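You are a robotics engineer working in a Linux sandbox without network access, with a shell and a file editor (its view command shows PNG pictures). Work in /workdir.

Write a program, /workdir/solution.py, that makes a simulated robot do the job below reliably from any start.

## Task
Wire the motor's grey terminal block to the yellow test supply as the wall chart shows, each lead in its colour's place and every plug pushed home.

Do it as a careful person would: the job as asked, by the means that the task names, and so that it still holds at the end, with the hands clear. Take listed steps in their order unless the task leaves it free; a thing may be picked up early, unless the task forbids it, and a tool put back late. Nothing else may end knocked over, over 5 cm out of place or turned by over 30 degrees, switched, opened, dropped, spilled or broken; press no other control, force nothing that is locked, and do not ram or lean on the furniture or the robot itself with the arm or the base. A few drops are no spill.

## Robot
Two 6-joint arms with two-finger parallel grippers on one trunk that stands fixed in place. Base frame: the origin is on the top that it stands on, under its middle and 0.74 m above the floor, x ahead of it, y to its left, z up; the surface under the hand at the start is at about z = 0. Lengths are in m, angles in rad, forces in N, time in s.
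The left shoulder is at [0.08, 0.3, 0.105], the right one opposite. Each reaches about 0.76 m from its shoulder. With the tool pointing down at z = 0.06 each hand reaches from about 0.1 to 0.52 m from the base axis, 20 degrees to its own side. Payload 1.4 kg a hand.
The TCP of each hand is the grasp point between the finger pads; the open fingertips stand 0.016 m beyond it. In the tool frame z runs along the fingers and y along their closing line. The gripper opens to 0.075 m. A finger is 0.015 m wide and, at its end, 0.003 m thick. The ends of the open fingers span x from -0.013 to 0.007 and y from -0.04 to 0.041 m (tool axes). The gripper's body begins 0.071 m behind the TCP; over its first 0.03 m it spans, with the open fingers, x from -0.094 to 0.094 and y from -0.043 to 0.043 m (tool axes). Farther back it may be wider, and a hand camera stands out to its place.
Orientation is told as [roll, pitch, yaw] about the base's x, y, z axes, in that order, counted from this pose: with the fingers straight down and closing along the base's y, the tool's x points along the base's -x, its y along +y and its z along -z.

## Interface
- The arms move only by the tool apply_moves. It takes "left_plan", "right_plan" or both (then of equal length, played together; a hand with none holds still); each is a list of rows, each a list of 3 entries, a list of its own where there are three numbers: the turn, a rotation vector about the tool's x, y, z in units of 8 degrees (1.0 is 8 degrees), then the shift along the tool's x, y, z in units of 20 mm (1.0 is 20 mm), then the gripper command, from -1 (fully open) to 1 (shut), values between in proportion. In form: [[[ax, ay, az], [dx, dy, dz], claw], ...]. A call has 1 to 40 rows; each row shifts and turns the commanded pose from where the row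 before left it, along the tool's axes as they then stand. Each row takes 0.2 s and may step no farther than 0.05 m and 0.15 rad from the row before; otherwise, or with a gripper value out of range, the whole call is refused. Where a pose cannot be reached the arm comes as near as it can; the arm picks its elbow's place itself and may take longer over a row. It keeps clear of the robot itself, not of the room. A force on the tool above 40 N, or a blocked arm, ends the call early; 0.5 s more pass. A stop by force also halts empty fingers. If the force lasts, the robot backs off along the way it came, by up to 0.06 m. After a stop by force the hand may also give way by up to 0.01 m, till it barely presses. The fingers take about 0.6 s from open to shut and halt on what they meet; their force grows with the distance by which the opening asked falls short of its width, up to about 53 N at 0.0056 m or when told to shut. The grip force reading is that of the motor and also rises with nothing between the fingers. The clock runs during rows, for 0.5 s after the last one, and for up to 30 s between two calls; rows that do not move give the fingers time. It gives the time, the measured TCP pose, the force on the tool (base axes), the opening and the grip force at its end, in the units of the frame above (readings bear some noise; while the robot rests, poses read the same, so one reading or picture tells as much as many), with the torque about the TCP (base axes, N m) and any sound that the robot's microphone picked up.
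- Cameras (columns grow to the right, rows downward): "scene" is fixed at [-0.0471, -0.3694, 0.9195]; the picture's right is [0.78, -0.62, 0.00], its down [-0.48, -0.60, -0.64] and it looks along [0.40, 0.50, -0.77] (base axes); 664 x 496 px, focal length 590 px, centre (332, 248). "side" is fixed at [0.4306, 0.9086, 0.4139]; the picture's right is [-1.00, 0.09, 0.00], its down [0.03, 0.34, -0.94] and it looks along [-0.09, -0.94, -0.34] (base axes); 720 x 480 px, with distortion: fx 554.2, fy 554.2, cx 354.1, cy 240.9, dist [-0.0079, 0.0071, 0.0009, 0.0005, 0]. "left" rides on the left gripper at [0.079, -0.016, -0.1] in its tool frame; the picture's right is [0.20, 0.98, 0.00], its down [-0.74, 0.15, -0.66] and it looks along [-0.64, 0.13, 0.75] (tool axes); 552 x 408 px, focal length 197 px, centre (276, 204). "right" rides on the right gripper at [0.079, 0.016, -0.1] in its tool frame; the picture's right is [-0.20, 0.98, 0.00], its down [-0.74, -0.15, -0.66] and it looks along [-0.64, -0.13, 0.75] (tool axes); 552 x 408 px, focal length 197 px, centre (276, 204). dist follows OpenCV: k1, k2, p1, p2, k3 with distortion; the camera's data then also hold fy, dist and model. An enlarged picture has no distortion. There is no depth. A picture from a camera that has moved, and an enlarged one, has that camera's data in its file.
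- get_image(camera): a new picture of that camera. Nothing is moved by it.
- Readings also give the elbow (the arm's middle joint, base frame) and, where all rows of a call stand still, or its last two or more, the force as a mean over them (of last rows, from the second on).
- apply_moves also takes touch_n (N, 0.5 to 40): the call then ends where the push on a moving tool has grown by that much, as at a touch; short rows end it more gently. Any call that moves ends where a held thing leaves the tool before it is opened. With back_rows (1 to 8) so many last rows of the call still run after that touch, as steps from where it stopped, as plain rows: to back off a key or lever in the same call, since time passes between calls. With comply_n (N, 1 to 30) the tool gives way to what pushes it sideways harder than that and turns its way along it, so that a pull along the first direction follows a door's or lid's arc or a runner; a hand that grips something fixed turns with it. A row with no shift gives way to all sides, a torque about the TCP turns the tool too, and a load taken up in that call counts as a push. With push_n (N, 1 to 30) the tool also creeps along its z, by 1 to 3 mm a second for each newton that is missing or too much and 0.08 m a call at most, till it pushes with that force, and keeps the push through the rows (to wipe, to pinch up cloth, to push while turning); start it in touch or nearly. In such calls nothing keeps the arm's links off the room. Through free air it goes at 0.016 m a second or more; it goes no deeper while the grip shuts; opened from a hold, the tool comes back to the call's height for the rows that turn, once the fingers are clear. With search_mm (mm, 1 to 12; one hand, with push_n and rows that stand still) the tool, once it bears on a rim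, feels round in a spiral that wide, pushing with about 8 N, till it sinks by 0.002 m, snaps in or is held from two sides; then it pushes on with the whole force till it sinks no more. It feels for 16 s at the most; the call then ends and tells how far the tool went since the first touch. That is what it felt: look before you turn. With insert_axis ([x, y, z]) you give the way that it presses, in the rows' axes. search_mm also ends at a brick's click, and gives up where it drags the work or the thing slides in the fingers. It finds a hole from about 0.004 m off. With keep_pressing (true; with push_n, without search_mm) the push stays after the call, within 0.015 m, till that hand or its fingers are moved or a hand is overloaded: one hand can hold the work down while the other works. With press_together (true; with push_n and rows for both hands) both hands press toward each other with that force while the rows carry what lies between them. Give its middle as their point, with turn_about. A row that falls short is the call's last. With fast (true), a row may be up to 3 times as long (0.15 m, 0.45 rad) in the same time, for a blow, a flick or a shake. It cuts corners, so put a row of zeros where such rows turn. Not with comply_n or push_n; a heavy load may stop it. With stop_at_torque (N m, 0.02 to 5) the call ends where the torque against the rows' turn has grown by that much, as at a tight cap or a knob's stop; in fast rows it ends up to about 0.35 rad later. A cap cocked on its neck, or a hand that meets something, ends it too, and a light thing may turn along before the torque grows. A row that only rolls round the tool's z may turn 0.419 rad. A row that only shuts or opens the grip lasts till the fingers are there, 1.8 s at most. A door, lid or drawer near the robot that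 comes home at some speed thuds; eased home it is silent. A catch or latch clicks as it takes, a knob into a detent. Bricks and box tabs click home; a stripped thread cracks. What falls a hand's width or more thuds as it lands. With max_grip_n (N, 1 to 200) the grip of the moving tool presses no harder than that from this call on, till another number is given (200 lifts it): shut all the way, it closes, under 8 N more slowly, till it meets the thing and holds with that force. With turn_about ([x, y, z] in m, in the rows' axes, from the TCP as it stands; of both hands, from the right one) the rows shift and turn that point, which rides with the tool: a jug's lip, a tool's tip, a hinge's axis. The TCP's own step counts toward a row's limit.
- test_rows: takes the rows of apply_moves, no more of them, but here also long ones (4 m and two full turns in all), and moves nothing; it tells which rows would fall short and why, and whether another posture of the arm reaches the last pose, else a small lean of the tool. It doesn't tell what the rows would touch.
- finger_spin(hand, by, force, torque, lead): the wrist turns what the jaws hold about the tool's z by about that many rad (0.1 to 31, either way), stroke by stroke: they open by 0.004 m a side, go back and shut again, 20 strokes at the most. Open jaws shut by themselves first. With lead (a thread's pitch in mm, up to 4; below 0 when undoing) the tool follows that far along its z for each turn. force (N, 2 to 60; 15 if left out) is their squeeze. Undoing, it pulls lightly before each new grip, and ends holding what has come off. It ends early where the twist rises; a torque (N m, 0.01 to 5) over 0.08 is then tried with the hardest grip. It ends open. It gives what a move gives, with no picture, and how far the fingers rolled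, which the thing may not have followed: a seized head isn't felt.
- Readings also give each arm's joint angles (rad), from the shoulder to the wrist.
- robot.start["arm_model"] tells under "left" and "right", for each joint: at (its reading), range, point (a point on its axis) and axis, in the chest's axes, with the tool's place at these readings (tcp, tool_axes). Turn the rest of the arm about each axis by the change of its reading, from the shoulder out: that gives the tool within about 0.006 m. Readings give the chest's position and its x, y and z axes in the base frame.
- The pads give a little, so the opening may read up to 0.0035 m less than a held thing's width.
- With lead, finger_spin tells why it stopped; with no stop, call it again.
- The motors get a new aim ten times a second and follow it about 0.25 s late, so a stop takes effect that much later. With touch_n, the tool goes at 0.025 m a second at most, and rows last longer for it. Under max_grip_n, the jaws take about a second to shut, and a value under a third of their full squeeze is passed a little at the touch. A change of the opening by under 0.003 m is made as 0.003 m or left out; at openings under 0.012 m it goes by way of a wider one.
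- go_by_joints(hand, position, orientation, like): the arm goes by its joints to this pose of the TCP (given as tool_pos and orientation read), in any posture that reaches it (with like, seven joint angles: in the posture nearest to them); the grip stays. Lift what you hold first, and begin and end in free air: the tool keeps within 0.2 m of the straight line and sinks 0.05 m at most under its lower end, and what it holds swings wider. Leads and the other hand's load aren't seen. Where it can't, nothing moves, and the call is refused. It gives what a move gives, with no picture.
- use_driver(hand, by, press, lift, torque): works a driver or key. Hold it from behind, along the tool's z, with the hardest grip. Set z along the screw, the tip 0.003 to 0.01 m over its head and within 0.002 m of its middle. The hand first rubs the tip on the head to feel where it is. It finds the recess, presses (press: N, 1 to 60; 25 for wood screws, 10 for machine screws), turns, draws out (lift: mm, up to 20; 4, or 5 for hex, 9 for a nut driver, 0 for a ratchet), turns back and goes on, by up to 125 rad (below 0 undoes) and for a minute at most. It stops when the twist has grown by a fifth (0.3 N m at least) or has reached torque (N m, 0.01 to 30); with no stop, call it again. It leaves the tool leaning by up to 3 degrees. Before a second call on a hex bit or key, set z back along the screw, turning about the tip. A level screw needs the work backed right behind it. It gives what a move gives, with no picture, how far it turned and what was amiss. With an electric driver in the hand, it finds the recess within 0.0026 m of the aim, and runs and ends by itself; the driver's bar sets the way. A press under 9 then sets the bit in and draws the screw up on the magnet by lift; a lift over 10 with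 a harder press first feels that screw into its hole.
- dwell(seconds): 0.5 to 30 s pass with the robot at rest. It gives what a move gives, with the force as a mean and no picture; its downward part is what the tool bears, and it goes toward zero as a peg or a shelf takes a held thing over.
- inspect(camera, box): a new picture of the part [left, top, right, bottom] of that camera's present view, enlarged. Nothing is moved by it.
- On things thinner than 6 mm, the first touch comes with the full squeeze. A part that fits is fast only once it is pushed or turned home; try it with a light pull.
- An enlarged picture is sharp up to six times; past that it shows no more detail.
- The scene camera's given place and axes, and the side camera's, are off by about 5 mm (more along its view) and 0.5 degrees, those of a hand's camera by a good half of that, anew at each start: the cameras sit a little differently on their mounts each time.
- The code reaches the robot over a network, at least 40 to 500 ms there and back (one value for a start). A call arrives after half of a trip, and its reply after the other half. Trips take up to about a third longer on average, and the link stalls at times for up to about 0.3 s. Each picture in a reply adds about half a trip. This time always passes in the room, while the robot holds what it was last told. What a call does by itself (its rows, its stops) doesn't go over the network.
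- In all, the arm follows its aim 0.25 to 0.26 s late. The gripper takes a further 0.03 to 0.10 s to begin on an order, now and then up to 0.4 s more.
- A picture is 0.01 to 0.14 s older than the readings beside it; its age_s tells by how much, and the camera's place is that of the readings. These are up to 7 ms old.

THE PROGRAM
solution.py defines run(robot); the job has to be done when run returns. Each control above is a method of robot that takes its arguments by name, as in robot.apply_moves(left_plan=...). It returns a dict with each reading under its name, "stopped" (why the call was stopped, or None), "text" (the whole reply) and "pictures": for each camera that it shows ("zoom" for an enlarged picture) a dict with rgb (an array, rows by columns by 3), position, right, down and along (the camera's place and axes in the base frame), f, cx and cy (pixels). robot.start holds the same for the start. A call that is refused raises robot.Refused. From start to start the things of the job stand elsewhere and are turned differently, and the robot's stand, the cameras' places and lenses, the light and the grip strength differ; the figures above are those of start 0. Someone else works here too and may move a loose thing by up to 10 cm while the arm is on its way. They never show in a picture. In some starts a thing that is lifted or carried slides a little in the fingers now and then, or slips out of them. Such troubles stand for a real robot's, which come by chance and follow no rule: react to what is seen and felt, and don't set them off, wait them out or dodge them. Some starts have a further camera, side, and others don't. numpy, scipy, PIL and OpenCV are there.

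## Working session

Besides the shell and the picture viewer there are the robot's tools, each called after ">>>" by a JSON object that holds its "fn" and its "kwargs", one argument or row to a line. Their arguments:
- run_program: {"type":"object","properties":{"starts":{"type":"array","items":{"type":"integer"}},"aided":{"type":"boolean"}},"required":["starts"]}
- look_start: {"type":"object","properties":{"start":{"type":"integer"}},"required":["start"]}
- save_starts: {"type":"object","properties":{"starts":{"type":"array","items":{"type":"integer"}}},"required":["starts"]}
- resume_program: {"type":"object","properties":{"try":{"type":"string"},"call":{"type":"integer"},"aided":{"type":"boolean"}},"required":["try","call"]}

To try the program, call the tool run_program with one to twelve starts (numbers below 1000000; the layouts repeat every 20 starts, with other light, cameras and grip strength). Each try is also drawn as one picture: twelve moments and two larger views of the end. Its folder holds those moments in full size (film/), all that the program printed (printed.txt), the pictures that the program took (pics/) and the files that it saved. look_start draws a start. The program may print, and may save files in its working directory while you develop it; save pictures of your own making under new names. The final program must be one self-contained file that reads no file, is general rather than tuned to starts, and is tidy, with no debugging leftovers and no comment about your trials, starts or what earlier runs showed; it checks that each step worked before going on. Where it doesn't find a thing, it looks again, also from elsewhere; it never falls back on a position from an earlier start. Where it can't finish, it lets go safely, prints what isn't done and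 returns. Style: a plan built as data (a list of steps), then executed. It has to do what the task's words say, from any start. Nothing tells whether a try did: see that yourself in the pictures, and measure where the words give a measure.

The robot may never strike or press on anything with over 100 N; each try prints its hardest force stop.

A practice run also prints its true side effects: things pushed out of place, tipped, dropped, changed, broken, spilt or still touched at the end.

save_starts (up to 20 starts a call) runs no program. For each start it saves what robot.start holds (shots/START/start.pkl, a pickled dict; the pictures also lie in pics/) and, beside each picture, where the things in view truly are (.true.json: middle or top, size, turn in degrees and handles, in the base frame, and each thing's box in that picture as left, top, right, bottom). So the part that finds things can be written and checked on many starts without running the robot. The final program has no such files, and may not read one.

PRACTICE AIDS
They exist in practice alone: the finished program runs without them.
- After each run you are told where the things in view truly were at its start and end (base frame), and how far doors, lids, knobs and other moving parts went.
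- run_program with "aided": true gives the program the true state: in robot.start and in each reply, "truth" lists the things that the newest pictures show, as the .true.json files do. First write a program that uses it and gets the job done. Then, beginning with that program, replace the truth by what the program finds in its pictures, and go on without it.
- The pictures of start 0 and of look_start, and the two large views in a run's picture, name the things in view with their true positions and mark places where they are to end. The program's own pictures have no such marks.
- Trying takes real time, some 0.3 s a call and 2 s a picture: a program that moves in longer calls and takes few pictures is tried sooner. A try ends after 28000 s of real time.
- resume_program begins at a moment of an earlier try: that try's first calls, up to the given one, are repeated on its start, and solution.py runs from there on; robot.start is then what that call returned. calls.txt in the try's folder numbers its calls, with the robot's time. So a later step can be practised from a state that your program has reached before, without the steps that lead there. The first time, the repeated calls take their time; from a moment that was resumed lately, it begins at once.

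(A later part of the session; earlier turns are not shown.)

View /workdir/v/scene0.png

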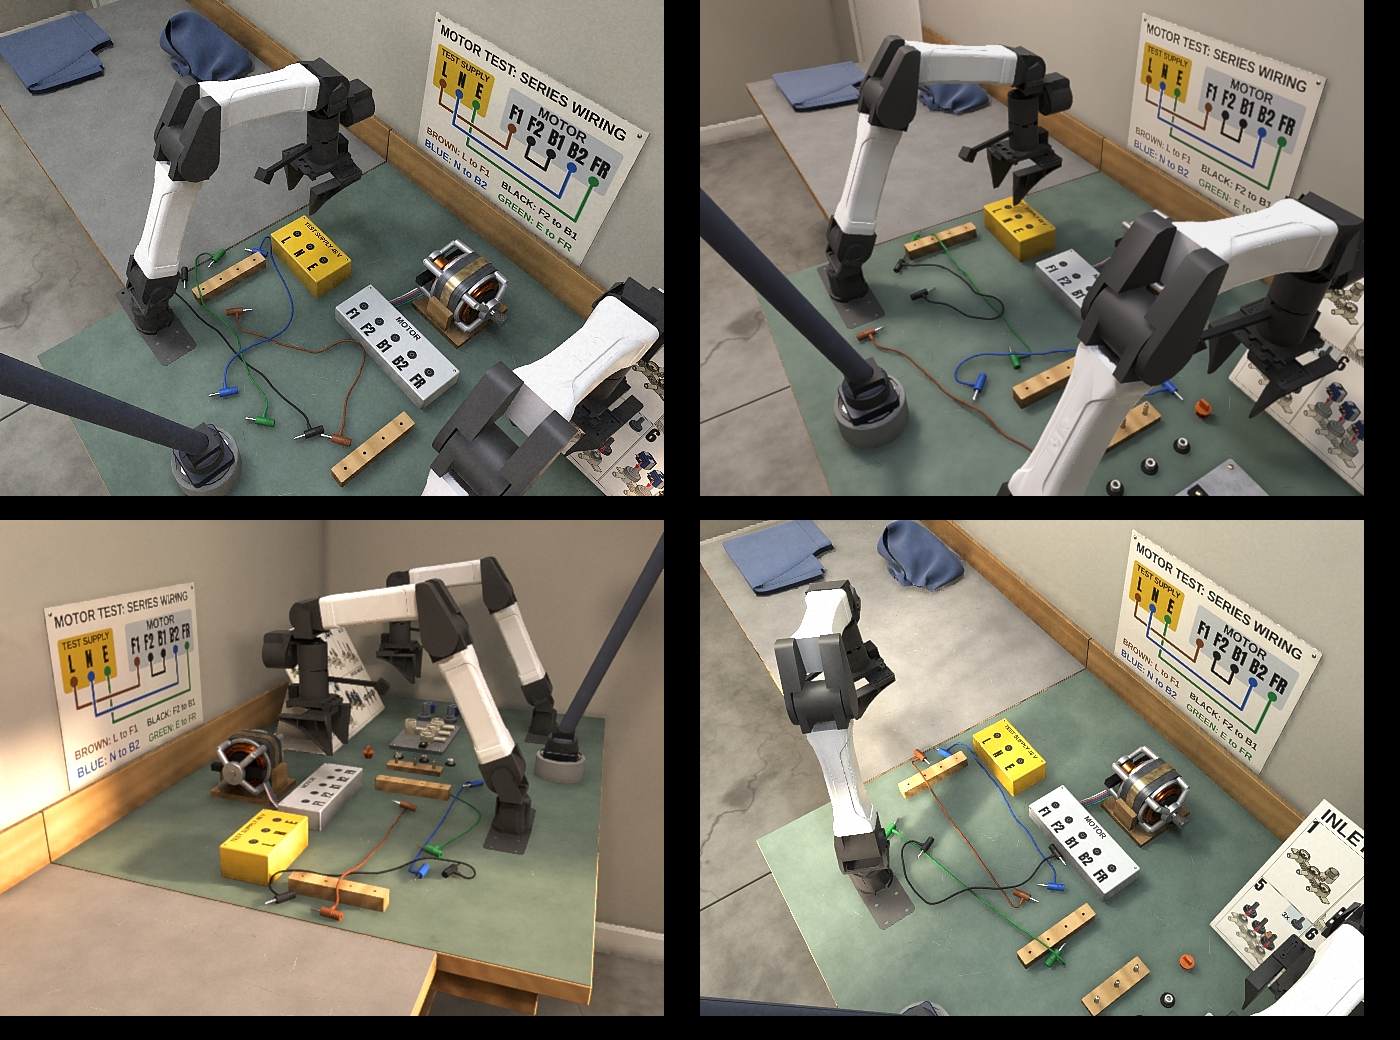

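View /workdir/v/scene1.png

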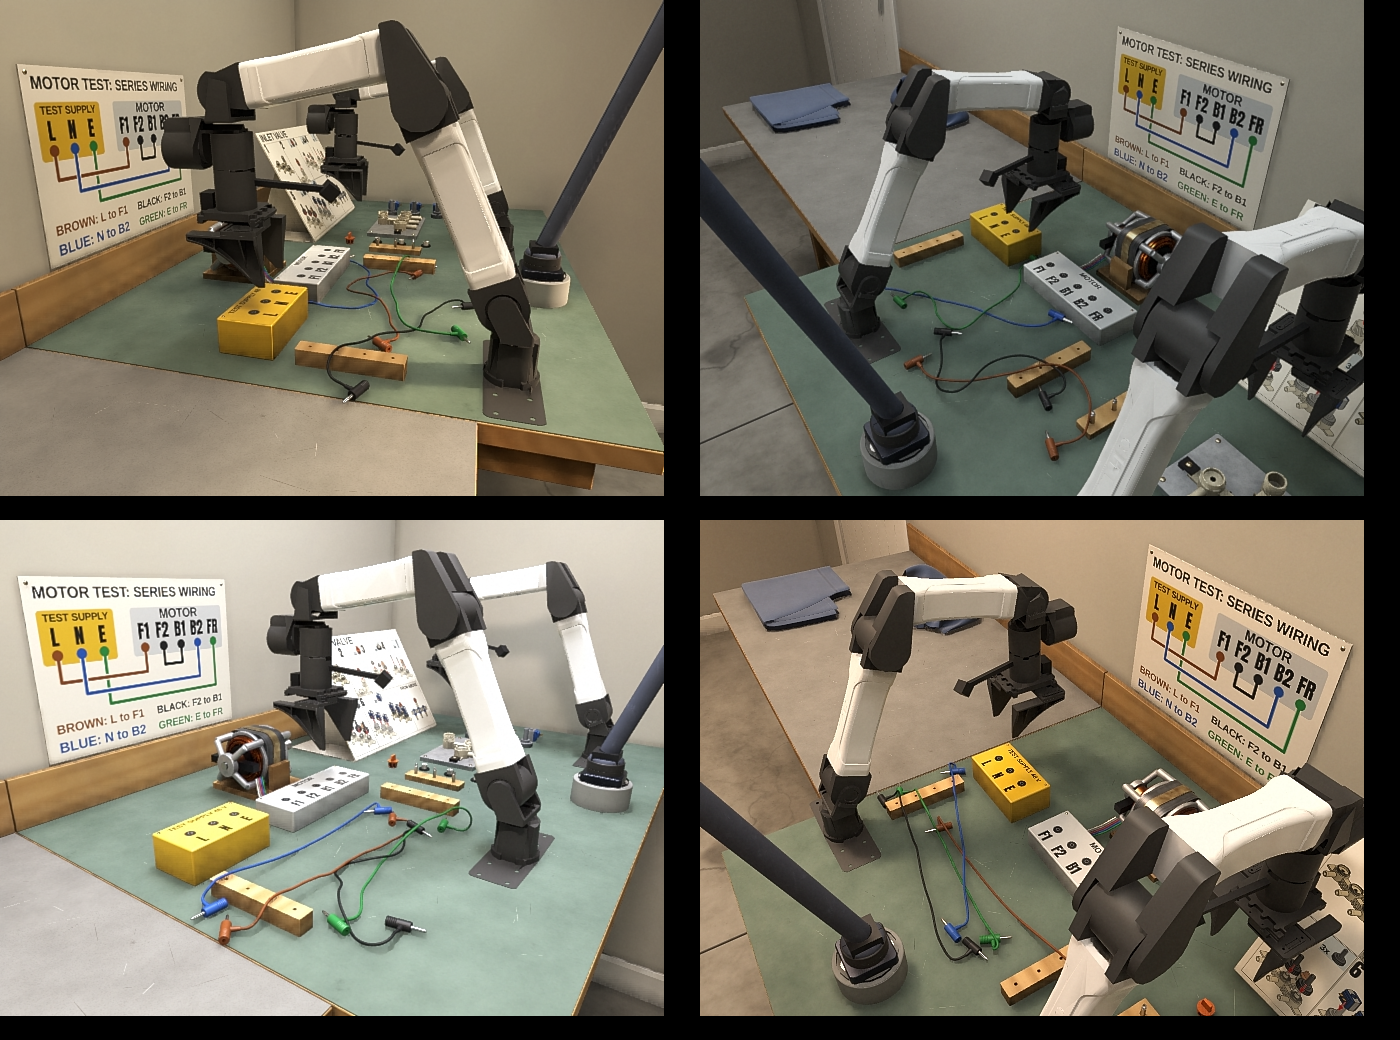

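View /workdir/v/scene2.png

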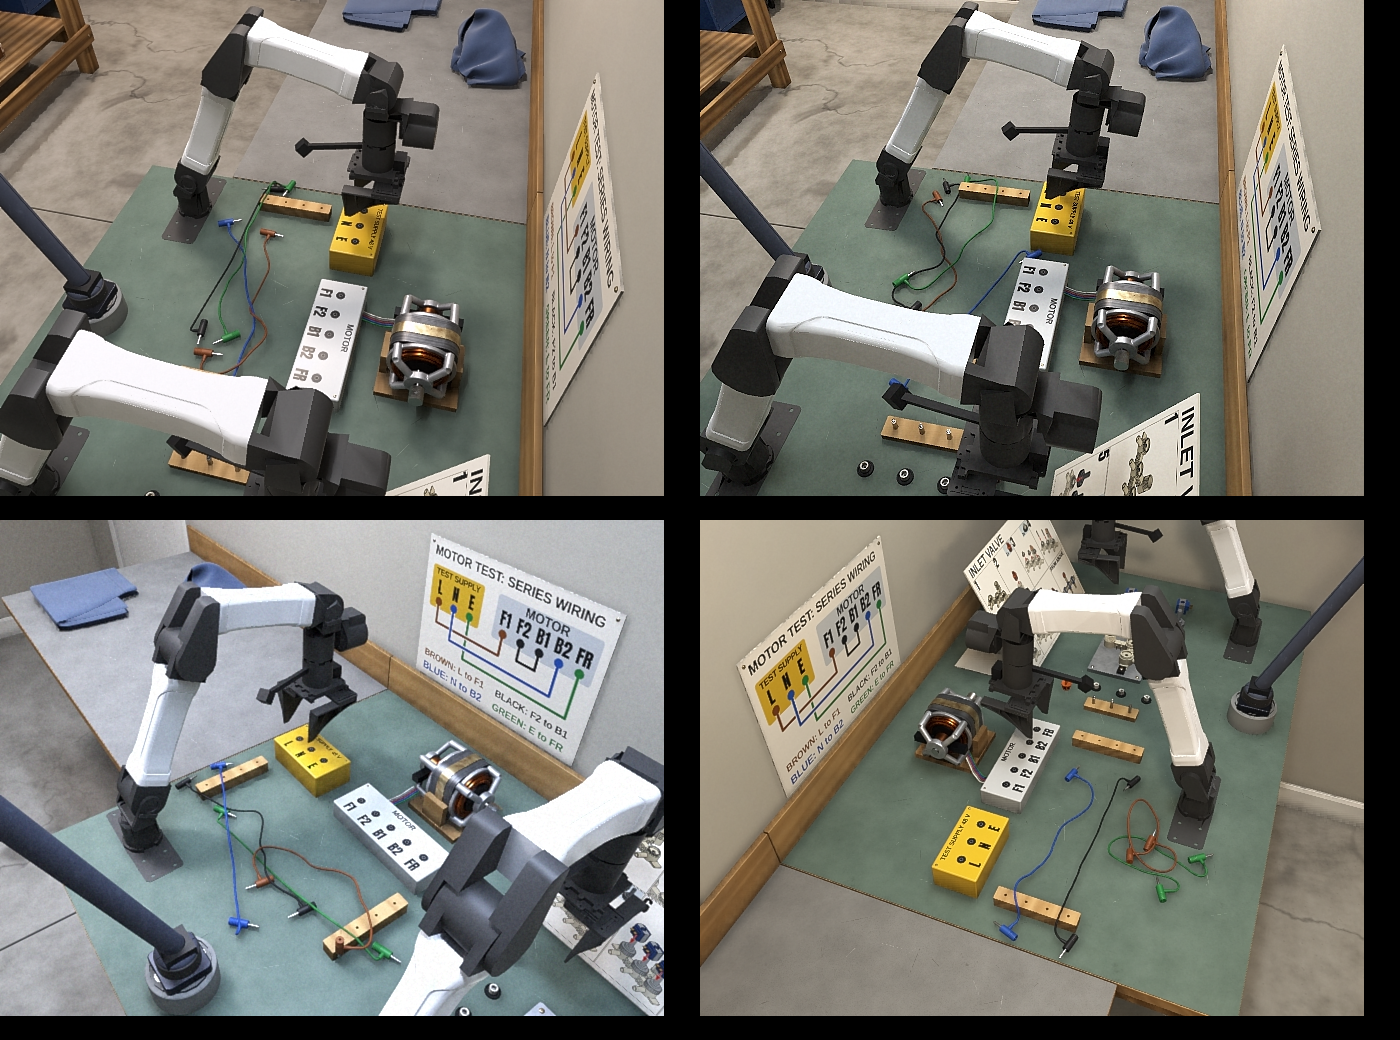

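View /workdir/v/scene3.png

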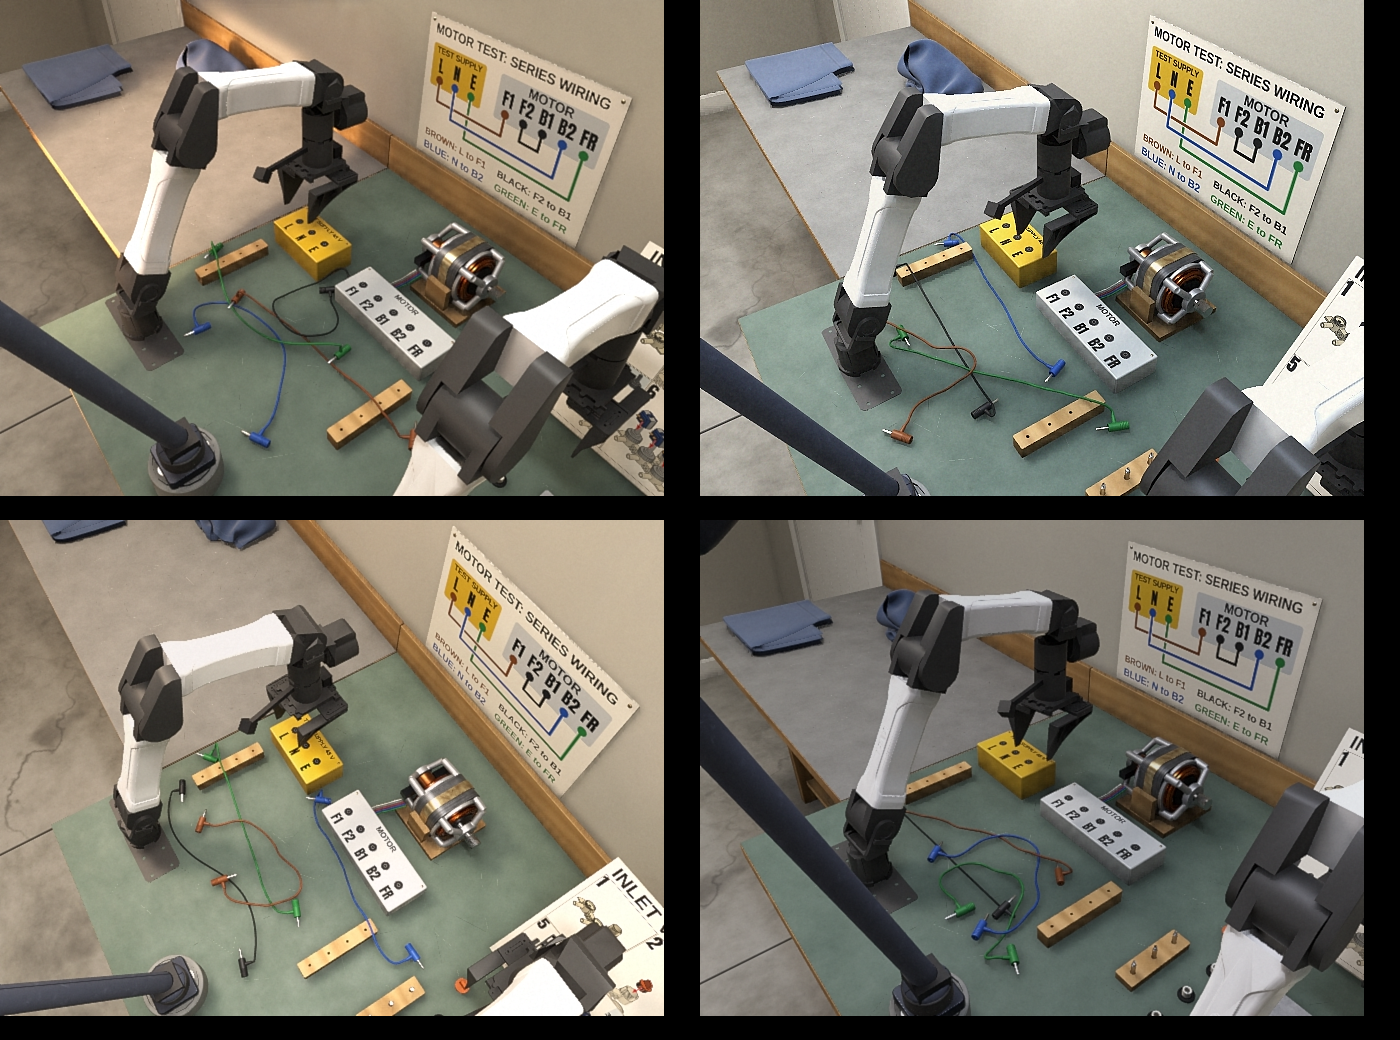

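View /workdir/v/scene4.png

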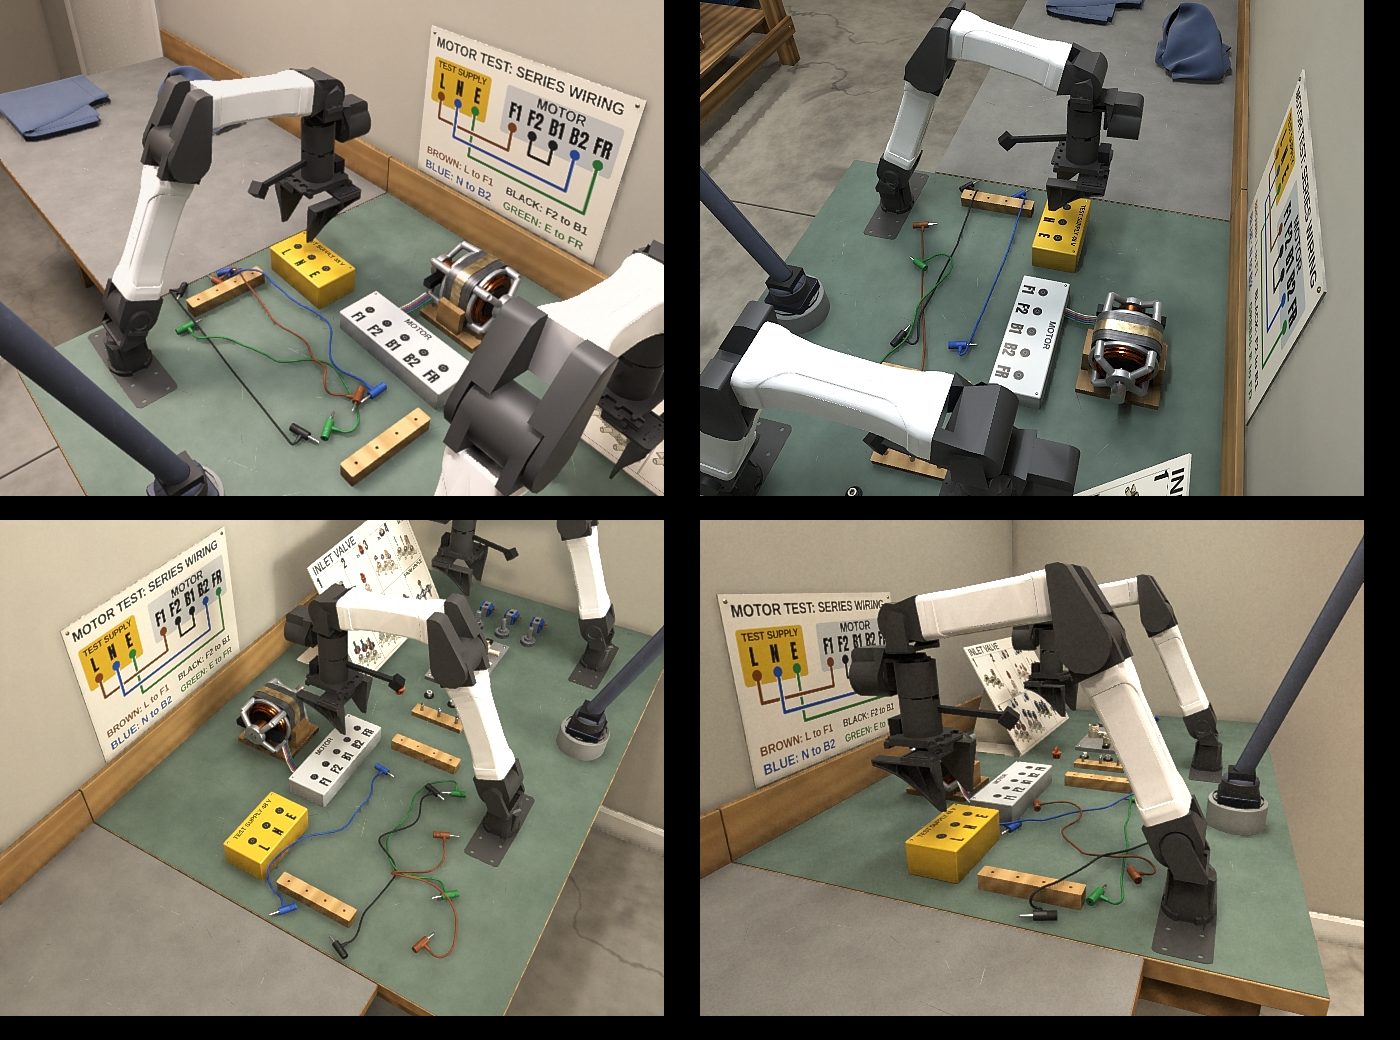

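```bash
cd /workdir; python3 -c "
import json,glob,pickle
for i in range(20):
    seen={}
    for f in sorted(glob.glob(f'shots/{i}/pics/*.true.json')):
        for t in json.load(open(f))['things']:
            if 'plug' in t['name']:
                seen[(t['name'],tuple(t['centre']))]=t
    s=pickle.load(open(f'shots/{i}/start.pkl','rb'))
    print(i, list(s['pictures']), s['left_tool_pos'], s['right_tool_pos'], s['chest position'])
    print('   ', ' | '.join('%s %.0f,%.0f,%.0f y%.0f t%s'%(k[0][:3],*[1000*c for c in k[1]],t['yaw'],t['tilt']) for k,t in sorted(seen.items())))
"

```

```text
0 ['scene', 'right', 'left', 'side'] [0.3989, 0.2946, 0.1154] [0.399, -0.2953, 0.1206] [0.0001, -0.0, 0.1049]
    bla 145,347,6 y152 t90 | bla 154,-49,6 y72 t90 | blu 84,96,7 y65 t90 | blu 298,318,7 y35 t90 | bro 185,-84,7 y36 t90 | bro 189,211,7 y-120 t90 | gre 106,17,7 y41 t90 | gre 220,353,6 y112 t90
1 ['scene', 'right', 'left', 'side'] [0.3973, 0.2948, 0.1149] [0.3984, -0.296, 0.1207] [0.0001, -0.0001, 0.1051]
    bla 173,210,7 y-87 t90 | bla 174,316,7 y-43 t90 | blu 152,-30,6 y135 t90 | blu 401,-195,7 y179 t90 | bro 56,163,6 y-88 t90 | bro 195,-179,8 y-81 t83 | gre 233,381,7 y-46 t90 | gre 237,-8,6 y-13 t90
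2 ['scene', 'right', 'left', 'side'] [0.3993, 0.2951, 0.1174] [0.3991, -0.294, 0.1203] [-0.0, -0.0, 0.105]
    bla 121,501,6 y162 t90 | bla 345,678,5 y-35 t90 | blu 163,133,6 y-43 t90 | blu 173,533,5 y-6 t90 | bro 262,294,10 y-88 t101 | bro 265,684,7 y-95 t90 | gre 173,446,7 y-115 t90 | gre 330,179,7 y131 t90
3 ['scene', 'right', 'left', 'side'] [0.1899, 0.6306, 0.1113] [0.3998, -0.2954, 0.1204] [0.0, 0.0001, 0.105]
    bla 165,301,9 y120 t97 | bla 360,137,7 y177 t90 | blu 318,98,6 y47 t90 | blu 318,485,6 y23 t90 | bro 263,101,6 y-150 t90 | bro 267,494,7 y-172 t90 | gre 139,372,7 y-63 t90 | gre 249,-16,9 y-77 t96
4 ['scene', 'right', 'left', 'side'] [0.3975, 0.2944, 0.1168] [0.397, -0.2953, 0.1226] [0.0, 0.0001, 0.105]
    bla 127,88,6 y-62 t90 | bla 249,403,7 y-20 t90 | blu 390,-114,7 y131 t90 | blu 425,185,7 y-100 t90 | bro 232,-40,7 y-20 t90 | bro 240,262,6 y-130 t90 | gre 130,210,7 y29 t90
5 ['scene', 'right', 'left', 'side'] [0.3996, 0.2946, 0.1161] [0.3988, -0.2949, 0.1208] [0.0001, 0.0001, 0.105]
    bla 173,186,7 y-134 t90 | bla 231,-27,8 y-17 t90 | blu 123,434,6 y-128 t90 | blu 357,107,7 y-161 t90 | bro 104,152,7 y-87 t90 | bro 187,-105,7 y-21 t90 | gre 147,323,7 y6 t90 | gre 421,272,7 y173 t90
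6 ['scene', 'right', 'left', 'side'] [0.3982, 0.2949, 0.1255] [0.3968, -0.2951, 0.1286] [0.0002, 0.0, 0.105]
    bla 100,570,7 y100 t90 | bla 209,326,8 y76 t82 | blu 308,292,7 y-45 t90 | blu 314,681,7 y-8 t90 | bro 264,690,7 y-138 t90 | bro 265,302,6 y-153 t90 | gre 172,603,6 y-109 t90 | gre 183,274,6 y-167 t90
7 ['scene', 'right', 'left', 'side'] [0.3975, 0.295, 0.1161] [0.398, -0.2953, 0.122] [-0.0, -0.0001, 0.105]
    bla 139,-50,6 y-165 t90 | bla 151,332,7 y1 t90 | blu 131,4,6 y6 t90 | blu 296,334,6 y66 t90 | bro 204,208,9 y80 t90 | bro 253,-187,8 y179 t90 | gre 176,-52,8 y-115 t90 | gre 187,330,7 y-21 t90
8 ['scene', 'right', 'left', 'side'] [0.396, 0.2943, 0.1108] [0.3996, -0.2949, 0.1199] [0.0001, 0.0001, 0.1049]
    bla 188,4,5 y-172 t90 | bla 202,392,7 y102 t90 | blu 151,268,7 y-62 t90 | bro 222,-36,7 y-85 t90 | bro 241,255,6 y-94 t90 | gre 231,396,7 y169 t90 | gre 236,7,7 y130 t90
9 ['scene', 'right', 'left', 'side'] [0.398, 0.2954, 0.1055] [0.4, -0.2953, 0.1198] [-0.0001, -0.0, 0.1049]
    bla 158,355,7 y28 t90 | bla 194,6,6 y160 t90 | blu 237,-148,5 y-113 t90 | blu 374,179,6 y137 t90 | bro 150,302,6 y-142 t90 | gre 166,75,9 y-31 t88 | gre 199,380,7 y10 t90
10 ['scene', 'right', 'left', 'side'] [0.3985, 0.2944, 0.1093] [0.3998, -0.2943, 0.1304] [-0.0001, 0.0001, 0.1049]
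    bla 191,383,6 y-80 t90 | bla 203,3,6 y84 t90 | blu 113,29,7 y-139 t90 | blu 269,385,7 y-111 t90 | bro 177,89,7 y80 t90 | bro 206,-106,30 y-42 t2 | gre 206,263,5 y-155 t90 | gre 260,-142,8 y-163 t89
11 ['scene', 'right', 'left', 'side'] [0.397, 0.2949, 0.1147] [0.3989, -0.2947, 0.1203] [0.0, -0.0001, 0.1049]
    bla 198,291,6 y-23 t90 | bla 200,681,7 y-14 t90 | blu 302,686,7 y-109 t90 | blu 307,306,7 y166 t90 | bro 116,419,12 y171 t101 | bro 146,458,9 y-164 t80 | gre 22,424,7 y128 t90 | gre 75,514,6 y-153 t90
12 ['scene', 'right', 'left', 'side'] [0.3985, 0.2948, 0.1151] [0.3987, -0.2953, 0.1204] [0.0002, 0.0, 0.105]
    bla 379,160,6 y-120 t90 | bla 421,165,7 y73 t90 | blu 108,-9,7 y26 t90 | blu 131,232,7 y85 t90 | bro 223,249,12 y-52 t92 | bro 296,-149,5 y131 t89 | gre 253,395,11 y108 t90 | gre 299,35,11 y95 t90
13 ['scene', 'right', 'left', 'side'] [0.3979, 0.2946, 0.116] [0.3969, -0.2951, 0.1216] [0.0001, -0.0001, 0.1049]
    bla 190,96,7 y-84 t90 | bla 199,481,7 y-12 t90 | blu 314,106,6 y112 t90 | blu 318,490,7 y64 t90 | bro 57,133,7 y36 t90 | bro 127,409,7 y-126 t90 | gre 138,304,6 y177 t90 | gre 333,-28,8 y66 t90
14 ['scene', 'right', 'left', 'side'] [0.3921, 0.2948, 0.1169] [0.3985, -0.2941, 0.1206] [0.0, -0.0001, 0.1048]
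    bla 117,-20,8 y-16 t90 | bla 157,340,5 y155 t90 | blu 371,-169,7 y-179 t90 | blu 388,180,14 y55 t106 | bro 152,126,9 y-103 t97 | bro 172,256,7 y-44 t90 | gre 232,7,6 y158 t90 | gre 242,386,7 y36 t90
15 ['scene', 'right', 'left', 'side'] [0.3985, 0.2992, 0.1159] [0.3995, -0.2945, 0.1203] [-0.0001, 0.0, 0.1051]
    bla 187,92,9 y-77 t99 | bla 189,489,6 y-134 t90 | blu 140,86,7 y-58 t90 | blu 172,269,6 y-55 t90 | bro 118,447,7 y-31 t90 | bro 305,102,7 y-33 t90 | gre 126,137,7 y85 t90 | gre 135,12,8 y156 t90
16 ['scene', 'right', 'left', 'side'] [0.3983, 0.2952, 0.1252] [0.3944, -0.2956, 0.126] [0.0, -0.0001, 0.1051]
    bla 187,2,6 y-163 t90 | bla 199,395,7 y132 t90 | blu 303,384,7 y-106 t90 | blu 318,2,7 y92 t90 | bro 274,383,7 y12 t90 | bro 287,6,9 y124 t97 | gre 173,301,6 y-90 t90 | gre 232,-9,6 y-55 t90
17 ['scene', 'right', 'left', 'side'] [0.3966, 0.2946, 0.1154] [0.3989, -0.2955, 0.1206] [0.0001, 0.0002, 0.1049]
    bla 196,380,7 y-38 t90 | bla 200,-9,6 y-16 t90 | blu 305,-6,7 y-74 t90 | blu 310,380,7 y-37 t90 | bro 143,245,6 y-71 t90 | bro 273,-139,8 y-86 t90 | gre 165,155,8 y59 t84
18 ['scene', 'right', 'left', 'side'] [0.3973, 0.2951, 0.1156] [0.3976, -0.2954, 0.1211] [-0.0002, 0.0001, 0.1047]
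    bla 188,687,6 y-115 t90 | bla 204,301,7 y70 t90 | blu 310,681,6 y-36 t90 | blu 317,302,6 y79 t90 | bro 67,609,6 y164 t90 | bro 134,388,7 y116 t90 | gre 84,505,6 y-45 t90 | gre 172,275,7 y-66 t90
19 ['scene', 'right', 'left', 'side'] [0.3986, 0.2946, 0.1201] [0.399, -0.2958, 0.1206] [0.0001, -0.0, 0.105]
    bla 141,58,7 y-161 t90 | bla 240,383,5 y-69 t90 | blu 166,-125,7 y101 t90 | blu 371,166,6 y-15 t90 | bro 140,238,6 y-149 t90 | bro 357,49,7 y-155 t90 | gre 173,313,6 y167 t90 | gre 183,-36,6 y-89 t90
```

>>> {"fn": "look_start", "kwargs": {
  "start": 3
}}

```text
t: 0.0
left_tool_pos: [0.1899, 0.6306, 0.1113]
left_orientation: [0.014, -0.001, 0.007]
left_ft_force: [0.7, 0.1, 0.3]
left_moment: [0.04, -0.01, 0.0]
left_grip_width: 0.0751
left_gripper_force: 0.0
left_joint angles: [-1.086, 0.382, 0.0, 1.422, 1.323, 1.576, -1.077]
left_elbow: [0.1149, 0.405, 0.35]
right_tool_pos: [0.3998, -0.2954, 0.1204]
right_orientation: [0.009, 0.016, -0.005]
right_ft_force: [0.2, -0.2, -0.6]
right_moment: [-0.03, -0.01, -0.02]
right_grip_width: 0.0751
right_gripper_force: 0.0
right_joint angles: [0.009, 0.454, 0.0, 1.286, 1.415, 1.562, 0.014]
right_elbow: [0.196, -0.299, 0.3421]
chest position: [0.0, 0.0001, 0.105]
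chest axes: [[1.0, 0.0, 0.0], [0.0, 1.0, 0.0], [0.0, 0.0, 1.0]]
pictures: runs/002_start3/pics/000_scene.png, runs/002_start3/pics/000_right.png, runs/002_start3/pics/000_left.png, runs/002_start3/pics/000_side.png
```

```bash
cd /workdir; cat > solution.py <<'EOF'
import numpy as np, pickle, time, os
from scipy.spatial.transform import Rotation as Rot
R0=np.diag([-1.,1,-1])
def pose(r,h):
    return np.array(r[h+'_tool_pos']), Rot.from_euler('xyz',r[h+'_orientation']).as_matrix()@R0
def run(robot):
    print(os.getcwd(), [a for a in dir(robot) if not a.startswith('_')])
    r=robot.start
    print(r.keys())
    print(r.get('truth'))
    t=time.time()
    z=robot.inspect(camera='scene',box=[230,50,400,230]); print(time.time()-t, z['text'], {k:(v.shape if k=='rgb' else v) for k,v in z['pictures']['zoom'].items()})
    z=robot.inspect(camera='scene',box=[280,400,390,482]); print(time.time()-t)
    z=robot.inspect(camera='side',box=[180,180,380,340]); print(time.time()-t)
    z=robot.inspect(camera='left',box=[184,136,368,272]); print(time.time()-t, z['text'], {k:(v.shape if k=='rgb' else v) for k,v in z['pictures']['zoom'].items()})
    z=robot.inspect(camera='left',box=[0,0,552,408]); print(time.time()-t, z['text'], {k:(v.shape if k=='rgb' else v) for k,v in z['pictures']['zoom'].items()})
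    z=robot.inspect(camera='left',box=[200,80,292,148]); print(time.time()-t, z['text'], {k:(v.shape if k=='rgb' else v) for k,v in z['pictures']['zoom'].items()})
    r=robot.apply_moves(left_plan=[[[0,0,0],[0,0,-1],-1]]*3); print(time.time()-t, r['text'], r.keys(), list(r['pictures']))
    r=robot.go_by_joints(hand='left',position=[0.25,0.21,0.05],orientation=[0,0,0]); print(time.time()-t, r['text'])
    z=robot.get_image(camera='left'); print(time.time()-t, z['text'], z.keys())
    z=robot.inspect(camera='left',box=[184,36,368,172]); print(time.time()-t)
    print(robot.test_rows(left_plan=[[[0,0,0],[0,-20,0],-1]]))
    r=robot.apply_moves(left_plan=[[[0,0,0],[0,0,0],1]]*3); print(time.time()-t, r['text'])
    r=robot.dwell(seconds=0.5); print(time.time()-t, r['text'])
EOF
```

```text
(no output)
```

>>> {"fn": "run_program", "kwargs": {
  "starts": [0],
  "aided": true
}}

```text
start 0: the program ran to its end; ended at 6 s after 13 calls; force stops 0; side effects: none; picture: runs/003_start0/film.png
truly, at the start (base frame, m): black lead middle [0.14, 0.167, 0.002]; black plug middle [0.145, 0.347, 0.006], turned 152.0 degrees; black plug middle [0.154, -0.049, 0.006], turned 72.0 degrees; green lead middle [0.156, 0.215, 0.011]; green plug middle [0.22, 0.353, 0.006], turned 112.0 degrees; green plug middle [0.106, 0.017, 0.007], turned 41.0 degrees; brown lead middle [0.244, 0.049, 0.006]; brown plug middle [0.189, 0.211, 0.007], turned -120.0 degrees; brown plug middle [0.185, -0.084, 0.007], turned 36.0 degrees; blue lead middle [0.246, 0.197, 0.005]; blue plug middle [0.298, 0.318, 0.007], turned 35.0 degrees; blue plug middle [0.084, 0.096, 0.007], turned 65.0 degrees; inlet filter middle [0.365, -0.3, 0.014], turned -90.0 degrees; valve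 diaphragm middle [0.3, -0.325, 0.007], turned 90.0 degrees; valve plunger middle [0.287, -0.26, 0.019], turned 90.0 degrees; valve plunger middle [0.245, -0.26, 0.019], turned 90.0 degrees
truly, at the end (base frame, m): black lead middle [0.14, 0.167, 0.002]; black plug middle [0.145, 0.347, 0.006], turned 152.0 degrees; black plug middle [0.154, -0.049, 0.006], turned 72.0 degrees; green lead middle [0.156, 0.215, 0.011]; green plug middle [0.22, 0.353, 0.006], turned 112.0 degrees; green plug middle [0.106, 0.017, 0.007], turned 41.0 degrees; brown lead middle [0.244, 0.049, 0.006]; brown plug middle [0.189, 0.211, 0.007], turned -120.0 degrees; brown plug middle [0.185, -0.084, 0.007], turned 36.0 degrees; blue lead middle [0.246, 0.197, 0.005]; blue plug middle [0.298, 0.318, 0.007], turned 35.0 degrees; blue plug middle [0.084, 0.096, 0.007], turned 65.0 degrees; inlet filter middle [0.365, -0.3, 0.014], turned -90.0 degrees; valve diaphragm middle [0.3, -0.325, 0.007], turned 90.0 degrees; valve plunger middle [0.287, -0.26, 0.019], turned 90.0 degrees; valve plunger middle [0.245, -0.26, 0.019], turned 90.0 degrees
8, 0.007], 'size': [0.022, 0.013, 0.049], 'yaw': 35.0, 'tilt': 90, 'foot_top_z': [-0.002, 0.016]}, {'name': 'blue plug', 'centre': [0.084, 0.096, 0.007], 'size': [0.022, 0.013, 0.049], 'yaw': 65.0, 'tilt': 90, 'foot_top_z': [-0.001, 0.015]}, {'name': 'inlet filter', 'centre': [0.365, -0.3, 0.014], 'size': [0.024, 0.024, 0.028], 'yaw': -90.0, 'tilt': 0, 'foot_top_z': [0.0, 0.028]}, {'name': 'valve diaphragm', 'centre': [0.3, -0.325, 0.007], 'size': [0.024, 0.024, 0.013], 'yaw': 90.0, 'tilt': 0, 'foot_top_z': [0.0, 0.013]}, {'name': 'valve plunger', 'centre': [0.287, -0.26, 0.019], 'size': [0.007, 0.007, 0.032], 'yaw': 90.0, 'tilt': 0, 'foot_top_z':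 [0.003, 0.035]}, {'name': 'valve plunger', 'centre': [0.245, -0.26, 0.019], 'size': [0.007, 0.007, 0.032], 'yaw': 90.0, 'tilt': 0, 'foot_top_z': [0.003, 0.035]}], 'pictures': {}}
11.861668825149536 t: 5.2
left_tool_pos: [0.2487, 0.2089, 0.0498]
left_orientation: [-0.008, 0.019, 0.0]
left_ft_force: [1.2, 1.1, 0.3]
left_mean force: [1.11, -0.25, 0.09]
left_moment: [0.01, 0.04, -0.01]
left_grip_width: 0.0
left_gripper_force: 36.5
left_joint angles: [0.363, -0.023, 0.0, 2.155, 1.023, 1.557, 0.363]
left_elbow: [0.0732, 0.295, 0.3689]
right_tool_pos: [0.3991, -0.2951, 0.1206]
right_orientation: [0.01, 0.017, 0.0]
right_ft_force: [1.1, -0.3, 0.7]
right_mean force: [-0.02, -0.08, -0.1]
right_moment: [0.0, 0.01, 0.01]
right_grip_width: 0.075
right_gripper_force: 0.0
right_joint angles: [0.009, 0.454, 0.0, 1.288, 1.417, 1.56, 0.009]
right_elbow: [0.1961, -0.2989, 0.3419]
left joints allow a turn about the tool's z of: [2.618, -1.745]
chest position: [0.0001, -0.0, 0.1049]
chest axes: [[1.0, 0.0, 0.0], [0.0, 1.0, 0.0], [0.0, 0.0, 1.0]]
13.322308778762817 t: 6.2
left_tool_pos: [0.2487, 0.2089, 0.0498]
left_orientation: [-0.008, 0.019, 0.0]
left_ft_force: [1.4, -0.4, 0.2]
left_mean force: [1.41, -0.62, -0.01]
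left_moment: [-0.02, 0.01, 0.01]
left_grip_width: 0.0
left_gripper_force: 36.3
left_joint angles: [0.363, -0.023, 0.0, 2.155, 1.023, 1.557, 0.363]
left_elbow: [0.0732, 0.295, 0.3689]
right_tool_pos: [0.3991, -0.2951, 0.1206]
right_orientation: [0.01, 0.017, 0.0]
right_ft_force: [1.4, -0.4, -0.3]
right_mean force: [-0.12, 0.04, 0.04]
right_moment: [0.02, -0.03, -0.02]
right_grip_width: 0.075
right_gripper_force: 0.0
right_joint angles: [0.009, 0.454, 0.0, 1.288, 1.417, 1.56, 0.009]
right_elbow: [0.1961, -0.2989, 0.3419]
chest position: [0.0001, -0.0, 0.1049]
chest axes: [[1.0, 0.0, 0.0], [0.0, 1.0, 0.0], [0.0, 0.0, 1.0]]
```

```bash
cd /workdir; ls runs/003_start0 runs/003_start0/*; cat runs/003_start0/calls.txt | cut -c1-200; cut -c1-400 runs/003_start0/printed.txt | head -120
```

```text
runs/003_start0/calls.txt
runs/003_start0/film.png
runs/003_start0/printed.txt
runs/003_start0/solution.py

runs/003_start0:
calls.txt
film
film.png
pics
printed.txt
solution.py

runs/003_start0/film:
00_0s.png
01_0s.png
02_0s.png
03_5s.png
04_5s.png
05_5s.png
06_5s.png
07_5s.png
08_5s.png
09_6s.png
10_6s.png
11_6s.png

runs/003_start0/pics:
000_left.json
000_left.png
000_right.json
000_right.png
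000_scene.json
000_scene.png
000_side.json
000_side.png
001_zoom.json
001_zoom.png
002_zoom.json
002_zoom.png
003_zoom.json
003_zoom.png
004_zoom.json
004_zoom.png
005_zoom.json
005_zoom.png
006_zoom.json
006_zoom.png
009_left.json
009_left.png
010_zoom.json
010_zoom.png
1 0.1 s inspect
2 0.2 s inspect
3 0.3 s inspect
4 0.4 s inspect
5 0.6 s inspect
6 0.7 s inspect
7 1.9 s apply_moves
8 3.3 s go_by_joints
9 3.4 s get_image
10 3.5 s inspect
11 3.6 s test_rows
12 5.2 s apply_moves
13 6.2 s dwell
/workdir/runs/003_start0 ['Refused', 'start']
dict_keys(['stopped', 'text', 't', 'left_tool_pos', 'left_orientation', 'left_ft_force', 'left_moment', 'left_grip_width', 'left_gripper_force', 'left_joint angles', 'left_elbow', 'right_tool_pos', 'right_orientation', 'right_ft_force', 'right_moment', 'right_grip_width', 'right_gripper_force', 'right_joint angles', 'right_elbow', 'chest position', 'chest axes', 'truth', 'pictures', 'arm_model'])
[{'name': 'black lead', 'centre': [0.14, 0.167, 0.002], 'corners': [[0.121, 0.358, 0.003], [0.162, -0.039, 0.005], [0.162, -0.039, 0.005], [0.133, 0.359, 0.005]], 'top_z': 0.005}, {'name': 'black plug', 'centre': [0.145, 0.347, 0.006], 'size': [0.022, 0.013, 0.049], 'yaw': 152.0, 'tilt': 90, 'foot_top_z': [-0.001, 0.013]}, {'name': 'black plug', 'centre': [0.154, -0.049, 0.006], 'size': [0.022, 0.
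1.1909663677215576 2.76 times; it has an f, cx and cy of its own {'position': array([-0.0471, -0.3694,  0.9195]), 'right': array([ 0.7821, -0.6231,  0.    ]), 'down': array([-0.4798, -0.6022, -0.638 ]), 'along': array([ 0.3976,  0.499 , -0.77  ]), 'f': 1625.6, 'cx': 378.8, 'cy': 545.6, 'age_s': 0.104, 'rgb': (496, 664, 3)}
1.9519381523132324
3.7457711696624756
4.365451335906982 3.00 times; it has an f, cx and cy of its own {'position': array([0.3202, 0.2784, 0.2166]), 'right': array([-0.2061,  0.9785, -0.0106]), 'down': array([0.7408, 0.163 , 0.6517]), 'along': array([ 0.6394,  0.1265, -0.7584]), 'f': 591.3, 'cx': 276.0, 'cy': 204.0, 'age_s': 0.093, 'rgb': (408, 552, 3)}
4.984865188598633 1.00 times; it has an f, cx and cy of its own {'position': array([0.3202, 0.2784, 0.2166]), 'right': array([-0.2061,  0.9785, -0.0106]), 'down': array([0.7408, 0.163 , 0.6517]), 'along': array([ 0.6394,  0.1265, -0.7584]), 'f': 197.1, 'cx': 276.0, 'cy': 204.0, 'age_s': 0.113, 'rgb': (408, 552, 3)}
5.533074617385864 6.00 times; it has an f, cx and cy of its own {'position': array([0.3202, 0.2784, 0.2166]), 'right': array([-0.2061,  0.9785, -0.0106]), 'down': array([0.7408, 0.163 , 0.6517]), 'along': array([ 0.6394,  0.1265, -0.7584]), 'f': 1182.6, 'cx': 456.0, 'cy': 744.0, 'age_s': 0.124, 'rgb': (408, 552, 3)}
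6.740943431854248 t: 1.9
left_tool_pos: [0.3978, 0.2944, 0.1535]
left_orientation: [-0.01, -0.012, 0.003]
left_ft_force: [-2.3, -0.4, -1.9]
left_moment: [-0.03, -0.01, 0.01]
left_grip_width: 0.075
left_gripper_force: 0.2
left_joint angles: [0.01, 0.436, 0.0, 1.175, 1.518, 1.56, 0.014]
left_elbow: [0.1921, 0.299, 0.3441]
left hand out of reach, approached as far as the arm can: row 3 (row 3: joint 4 at its end (1 is at the shoulder); short by 0.023 m and 0.0 rad)
right_tool_pos: [0.3991, -0.295, 0.1206]
right_orientation: [0.01, 0.015, 0.0]
right_ft_force: [-0.4, -0.1, 0.0]
right_moment: [-0.01, -0.01, 0.0]
right_grip_width: 0.075
right_gripper_force: 0.1
right_joint angles: [0.009, 0.454, 0.0, 1.288, 1.417, 1.56, 0.009]
right_elbow: [0.1961, -0.2989, 0.3419]
left joints allow a turn about the tool's z of: [2.094, -2.094]
chest position: [0.0001, -0.0, 0.1049]
chest axes: [[1.0, 0.0, 0.0], [0.0, 1.0, 0.0], [0.0, 0.0, 1.0]] dict_keys(['stopped', 'text', 't', 'left_tool_pos', 'left_orientation', 'left_ft_force', 'left_moment', 'left_grip_width', 'left_gripper_force', 'left_joint angles', 'left_elbow', 'left hand out of reach, approached as far as the arm can', 'right_tool_pos', 'right_orientation', 'right_ft_force', 'right_moment', 'right_grip_width', 'ri
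8.445963382720947 t: 3.3
left_tool_pos: [0.2495, 0.2087, 0.0502]
left_orientation: [-0.011, 0.016, -0.003]
left_ft_force: [3.6, -0.2, 1.4]
left_moment: [0.02, 0.08, -0.01]
left_grip_width: 0.075
left_gripper_force: 0.0
left_joint angles: [0.363, -0.023, 0.0, 2.152, 1.023, 1.557, 0.36]
left_elbow: [0.0732, 0.295, 0.3689]
right_tool_pos: [0.3991, -0.295, 0.1206]
right_orientation: [0.01, 0.017, 0.0]
right_ft_force: [-0.3, 0.1, 0.0]
right_moment: [-0.01, 0.01, -0.03]
right_grip_width: 0.075
right_gripper_force: 0.1
right_joint angles: [0.009, 0.454, 0.0, 1.288, 1.417, 1.56, 0.009]
right_elbow: [0.1961, -0.2989, 0.3419]
chest position: [0.0001, -0.0, 0.1049]
chest axes: [[1.0, 0.0, 0.0], [0.0, 1.0, 0.0], [0.0, 0.0, 1.0]]
9.377699136734009 taken dict_keys(['stopped', 'text', 'taken', 'truth', 'pictures'])
10.029754161834717
{'stopped': None, 'text': 'left hand would fall short: row 1 (row 1: joint 4 at its end (1 is at the shoulder); short by 0.049 m and 0.0 rad; no clear posture reaches the last pose from here; it does with the tool turned by [-0.262, 0.0, 0.0] rad about the base axes)', 'left hand would fall short': 'row 1 (row 1: joint 4 at its end (1 is at the shoulder); short by 0.049 m and 0.0 rad; no clear pos
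11.861668825149536 t: 5.2
left_tool_pos: [0.2487, 0.2089, 0.0498]
left_orientation: [-0.008, 0.019, 0.0]
left_ft_force: [1.2, 1.1, 0.3]
left_mean force: [1.11, -0.25, 0.09]
left_moment: [0.01, 0.04, -0.01]
left_grip_width: 0.0
left_gripper_force: 36.5
left_joint angles: [0.363, -0.023, 0.0, 2.155, 1.023, 1.557, 0.363]
left_elbow: [0.0732, 0.295, 0.3689]
right_tool_pos: [0.3991, -0.2951, 0.1206]
right_orientation: [0.01, 0.017, 0.0]
right_ft_force: [1.1, -0.3, 0.7]
right_mean force: [-0.02, -0.08, -0.1]
right_moment: [0.0, 0.01, 0.01]
right_grip_width: 0.075
right_gripper_force: 0.0
right_joint angles: [0.009, 0.454, 0.0, 1.288, 1.417, 1.56, 0.009]
right_elbow: [0.1961, -0.2989, 0.3419]
left joints allow a turn about the tool's z of: [2.618, -1.745]
chest position: [0.0001, -0.0, 0.1049]
chest axes: [[1.0, 0.0, 0.0], [0.0, 1.0, 0.0], [0.0, 0.0, 1.0]]
13.322308778762817 t: 6.2
left_tool_pos: [0.2487, 0.2089, 0.0498]
left_orientation: [-0.008, 0.019, 0.0]
left_ft_force: [1.4, -0.4, 0.2]
left_mean force: [1.41, -0.62, -0.01]
left_moment: [-0.02, 0.01, 0.01]
left_grip_width: 0.0
left_gripper_force: 36.3
left_joint angles: [0.363, -0.023, 0.0, 2.155, 1.023, 1.557, 0.363]
left_elbow: [0.0732, 0.295, 0.3689]
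right_tool_pos: [0.3991, -0.2951, 0.1206]
right_orientation: [0.01, 0.017, 0.0]
right_ft_force: [1.4, -0.4, -0.3]
right_mean force: [-0.12, 0.04, 0.04]
right_moment: [0.02, -0.03, -0.02]
right_grip_width: 0.075
right_gripper_force: 0.0
right_joint angles: [0.009, 0.454, 0.0, 1.288, 1.417, 1.56, 0.009]
right_elbow: [0.1961, -0.2989, 0.3419]
chest position: [0.0001, -0.0, 0.1049]
chest axes: [[1.0, 0.0, 0.0], [0.0, 1.0, 0.0], [0.0, 0.0, 1.0]]
```

```bash
cd /workdir; cat > mont.py <<'EOF'
import sys
from PIL import Image, ImageDraw
def montage(files,out,cols=2,scale=1.0):
    ims=[Image.open(f).convert('RGB') for f in files]
    ims=[i.resize((int(i.width*scale),int(i.height*scale)),Image.LANCZOS) if scale!=1 else i for i in ims]
    w=max(i.width for i in ims); h=max(i.height for i in ims)
    W=Image.new('RGB',(cols*w,h*((len(ims)+cols-1)//cols)))
    d=ImageDraw.Draw(W)
    for k,i in enumerate(ims):
        W.paste(i,((k%cols)*w,(k//cols)*h))
        d.text(((k%cols)*w+3,(k//cols)*h+3),files[k].split('/')[-1],fill=(255,0,255))
    W.save(out)
if __name__=='__main__':
    montage(sys.argv[4:],sys.argv[1],int(sys.argv[2]),float(sys.argv[3]))
EOF
P=runs/003_start0/pics; python3 mont.py v/a.png 2 1 $P/001_zoom.png $P/002_zoom.png $P/003_zoom.png $P/006_zoom.png $P/009_left.png $P/010_zoom.png
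```

```text
(no output)
```

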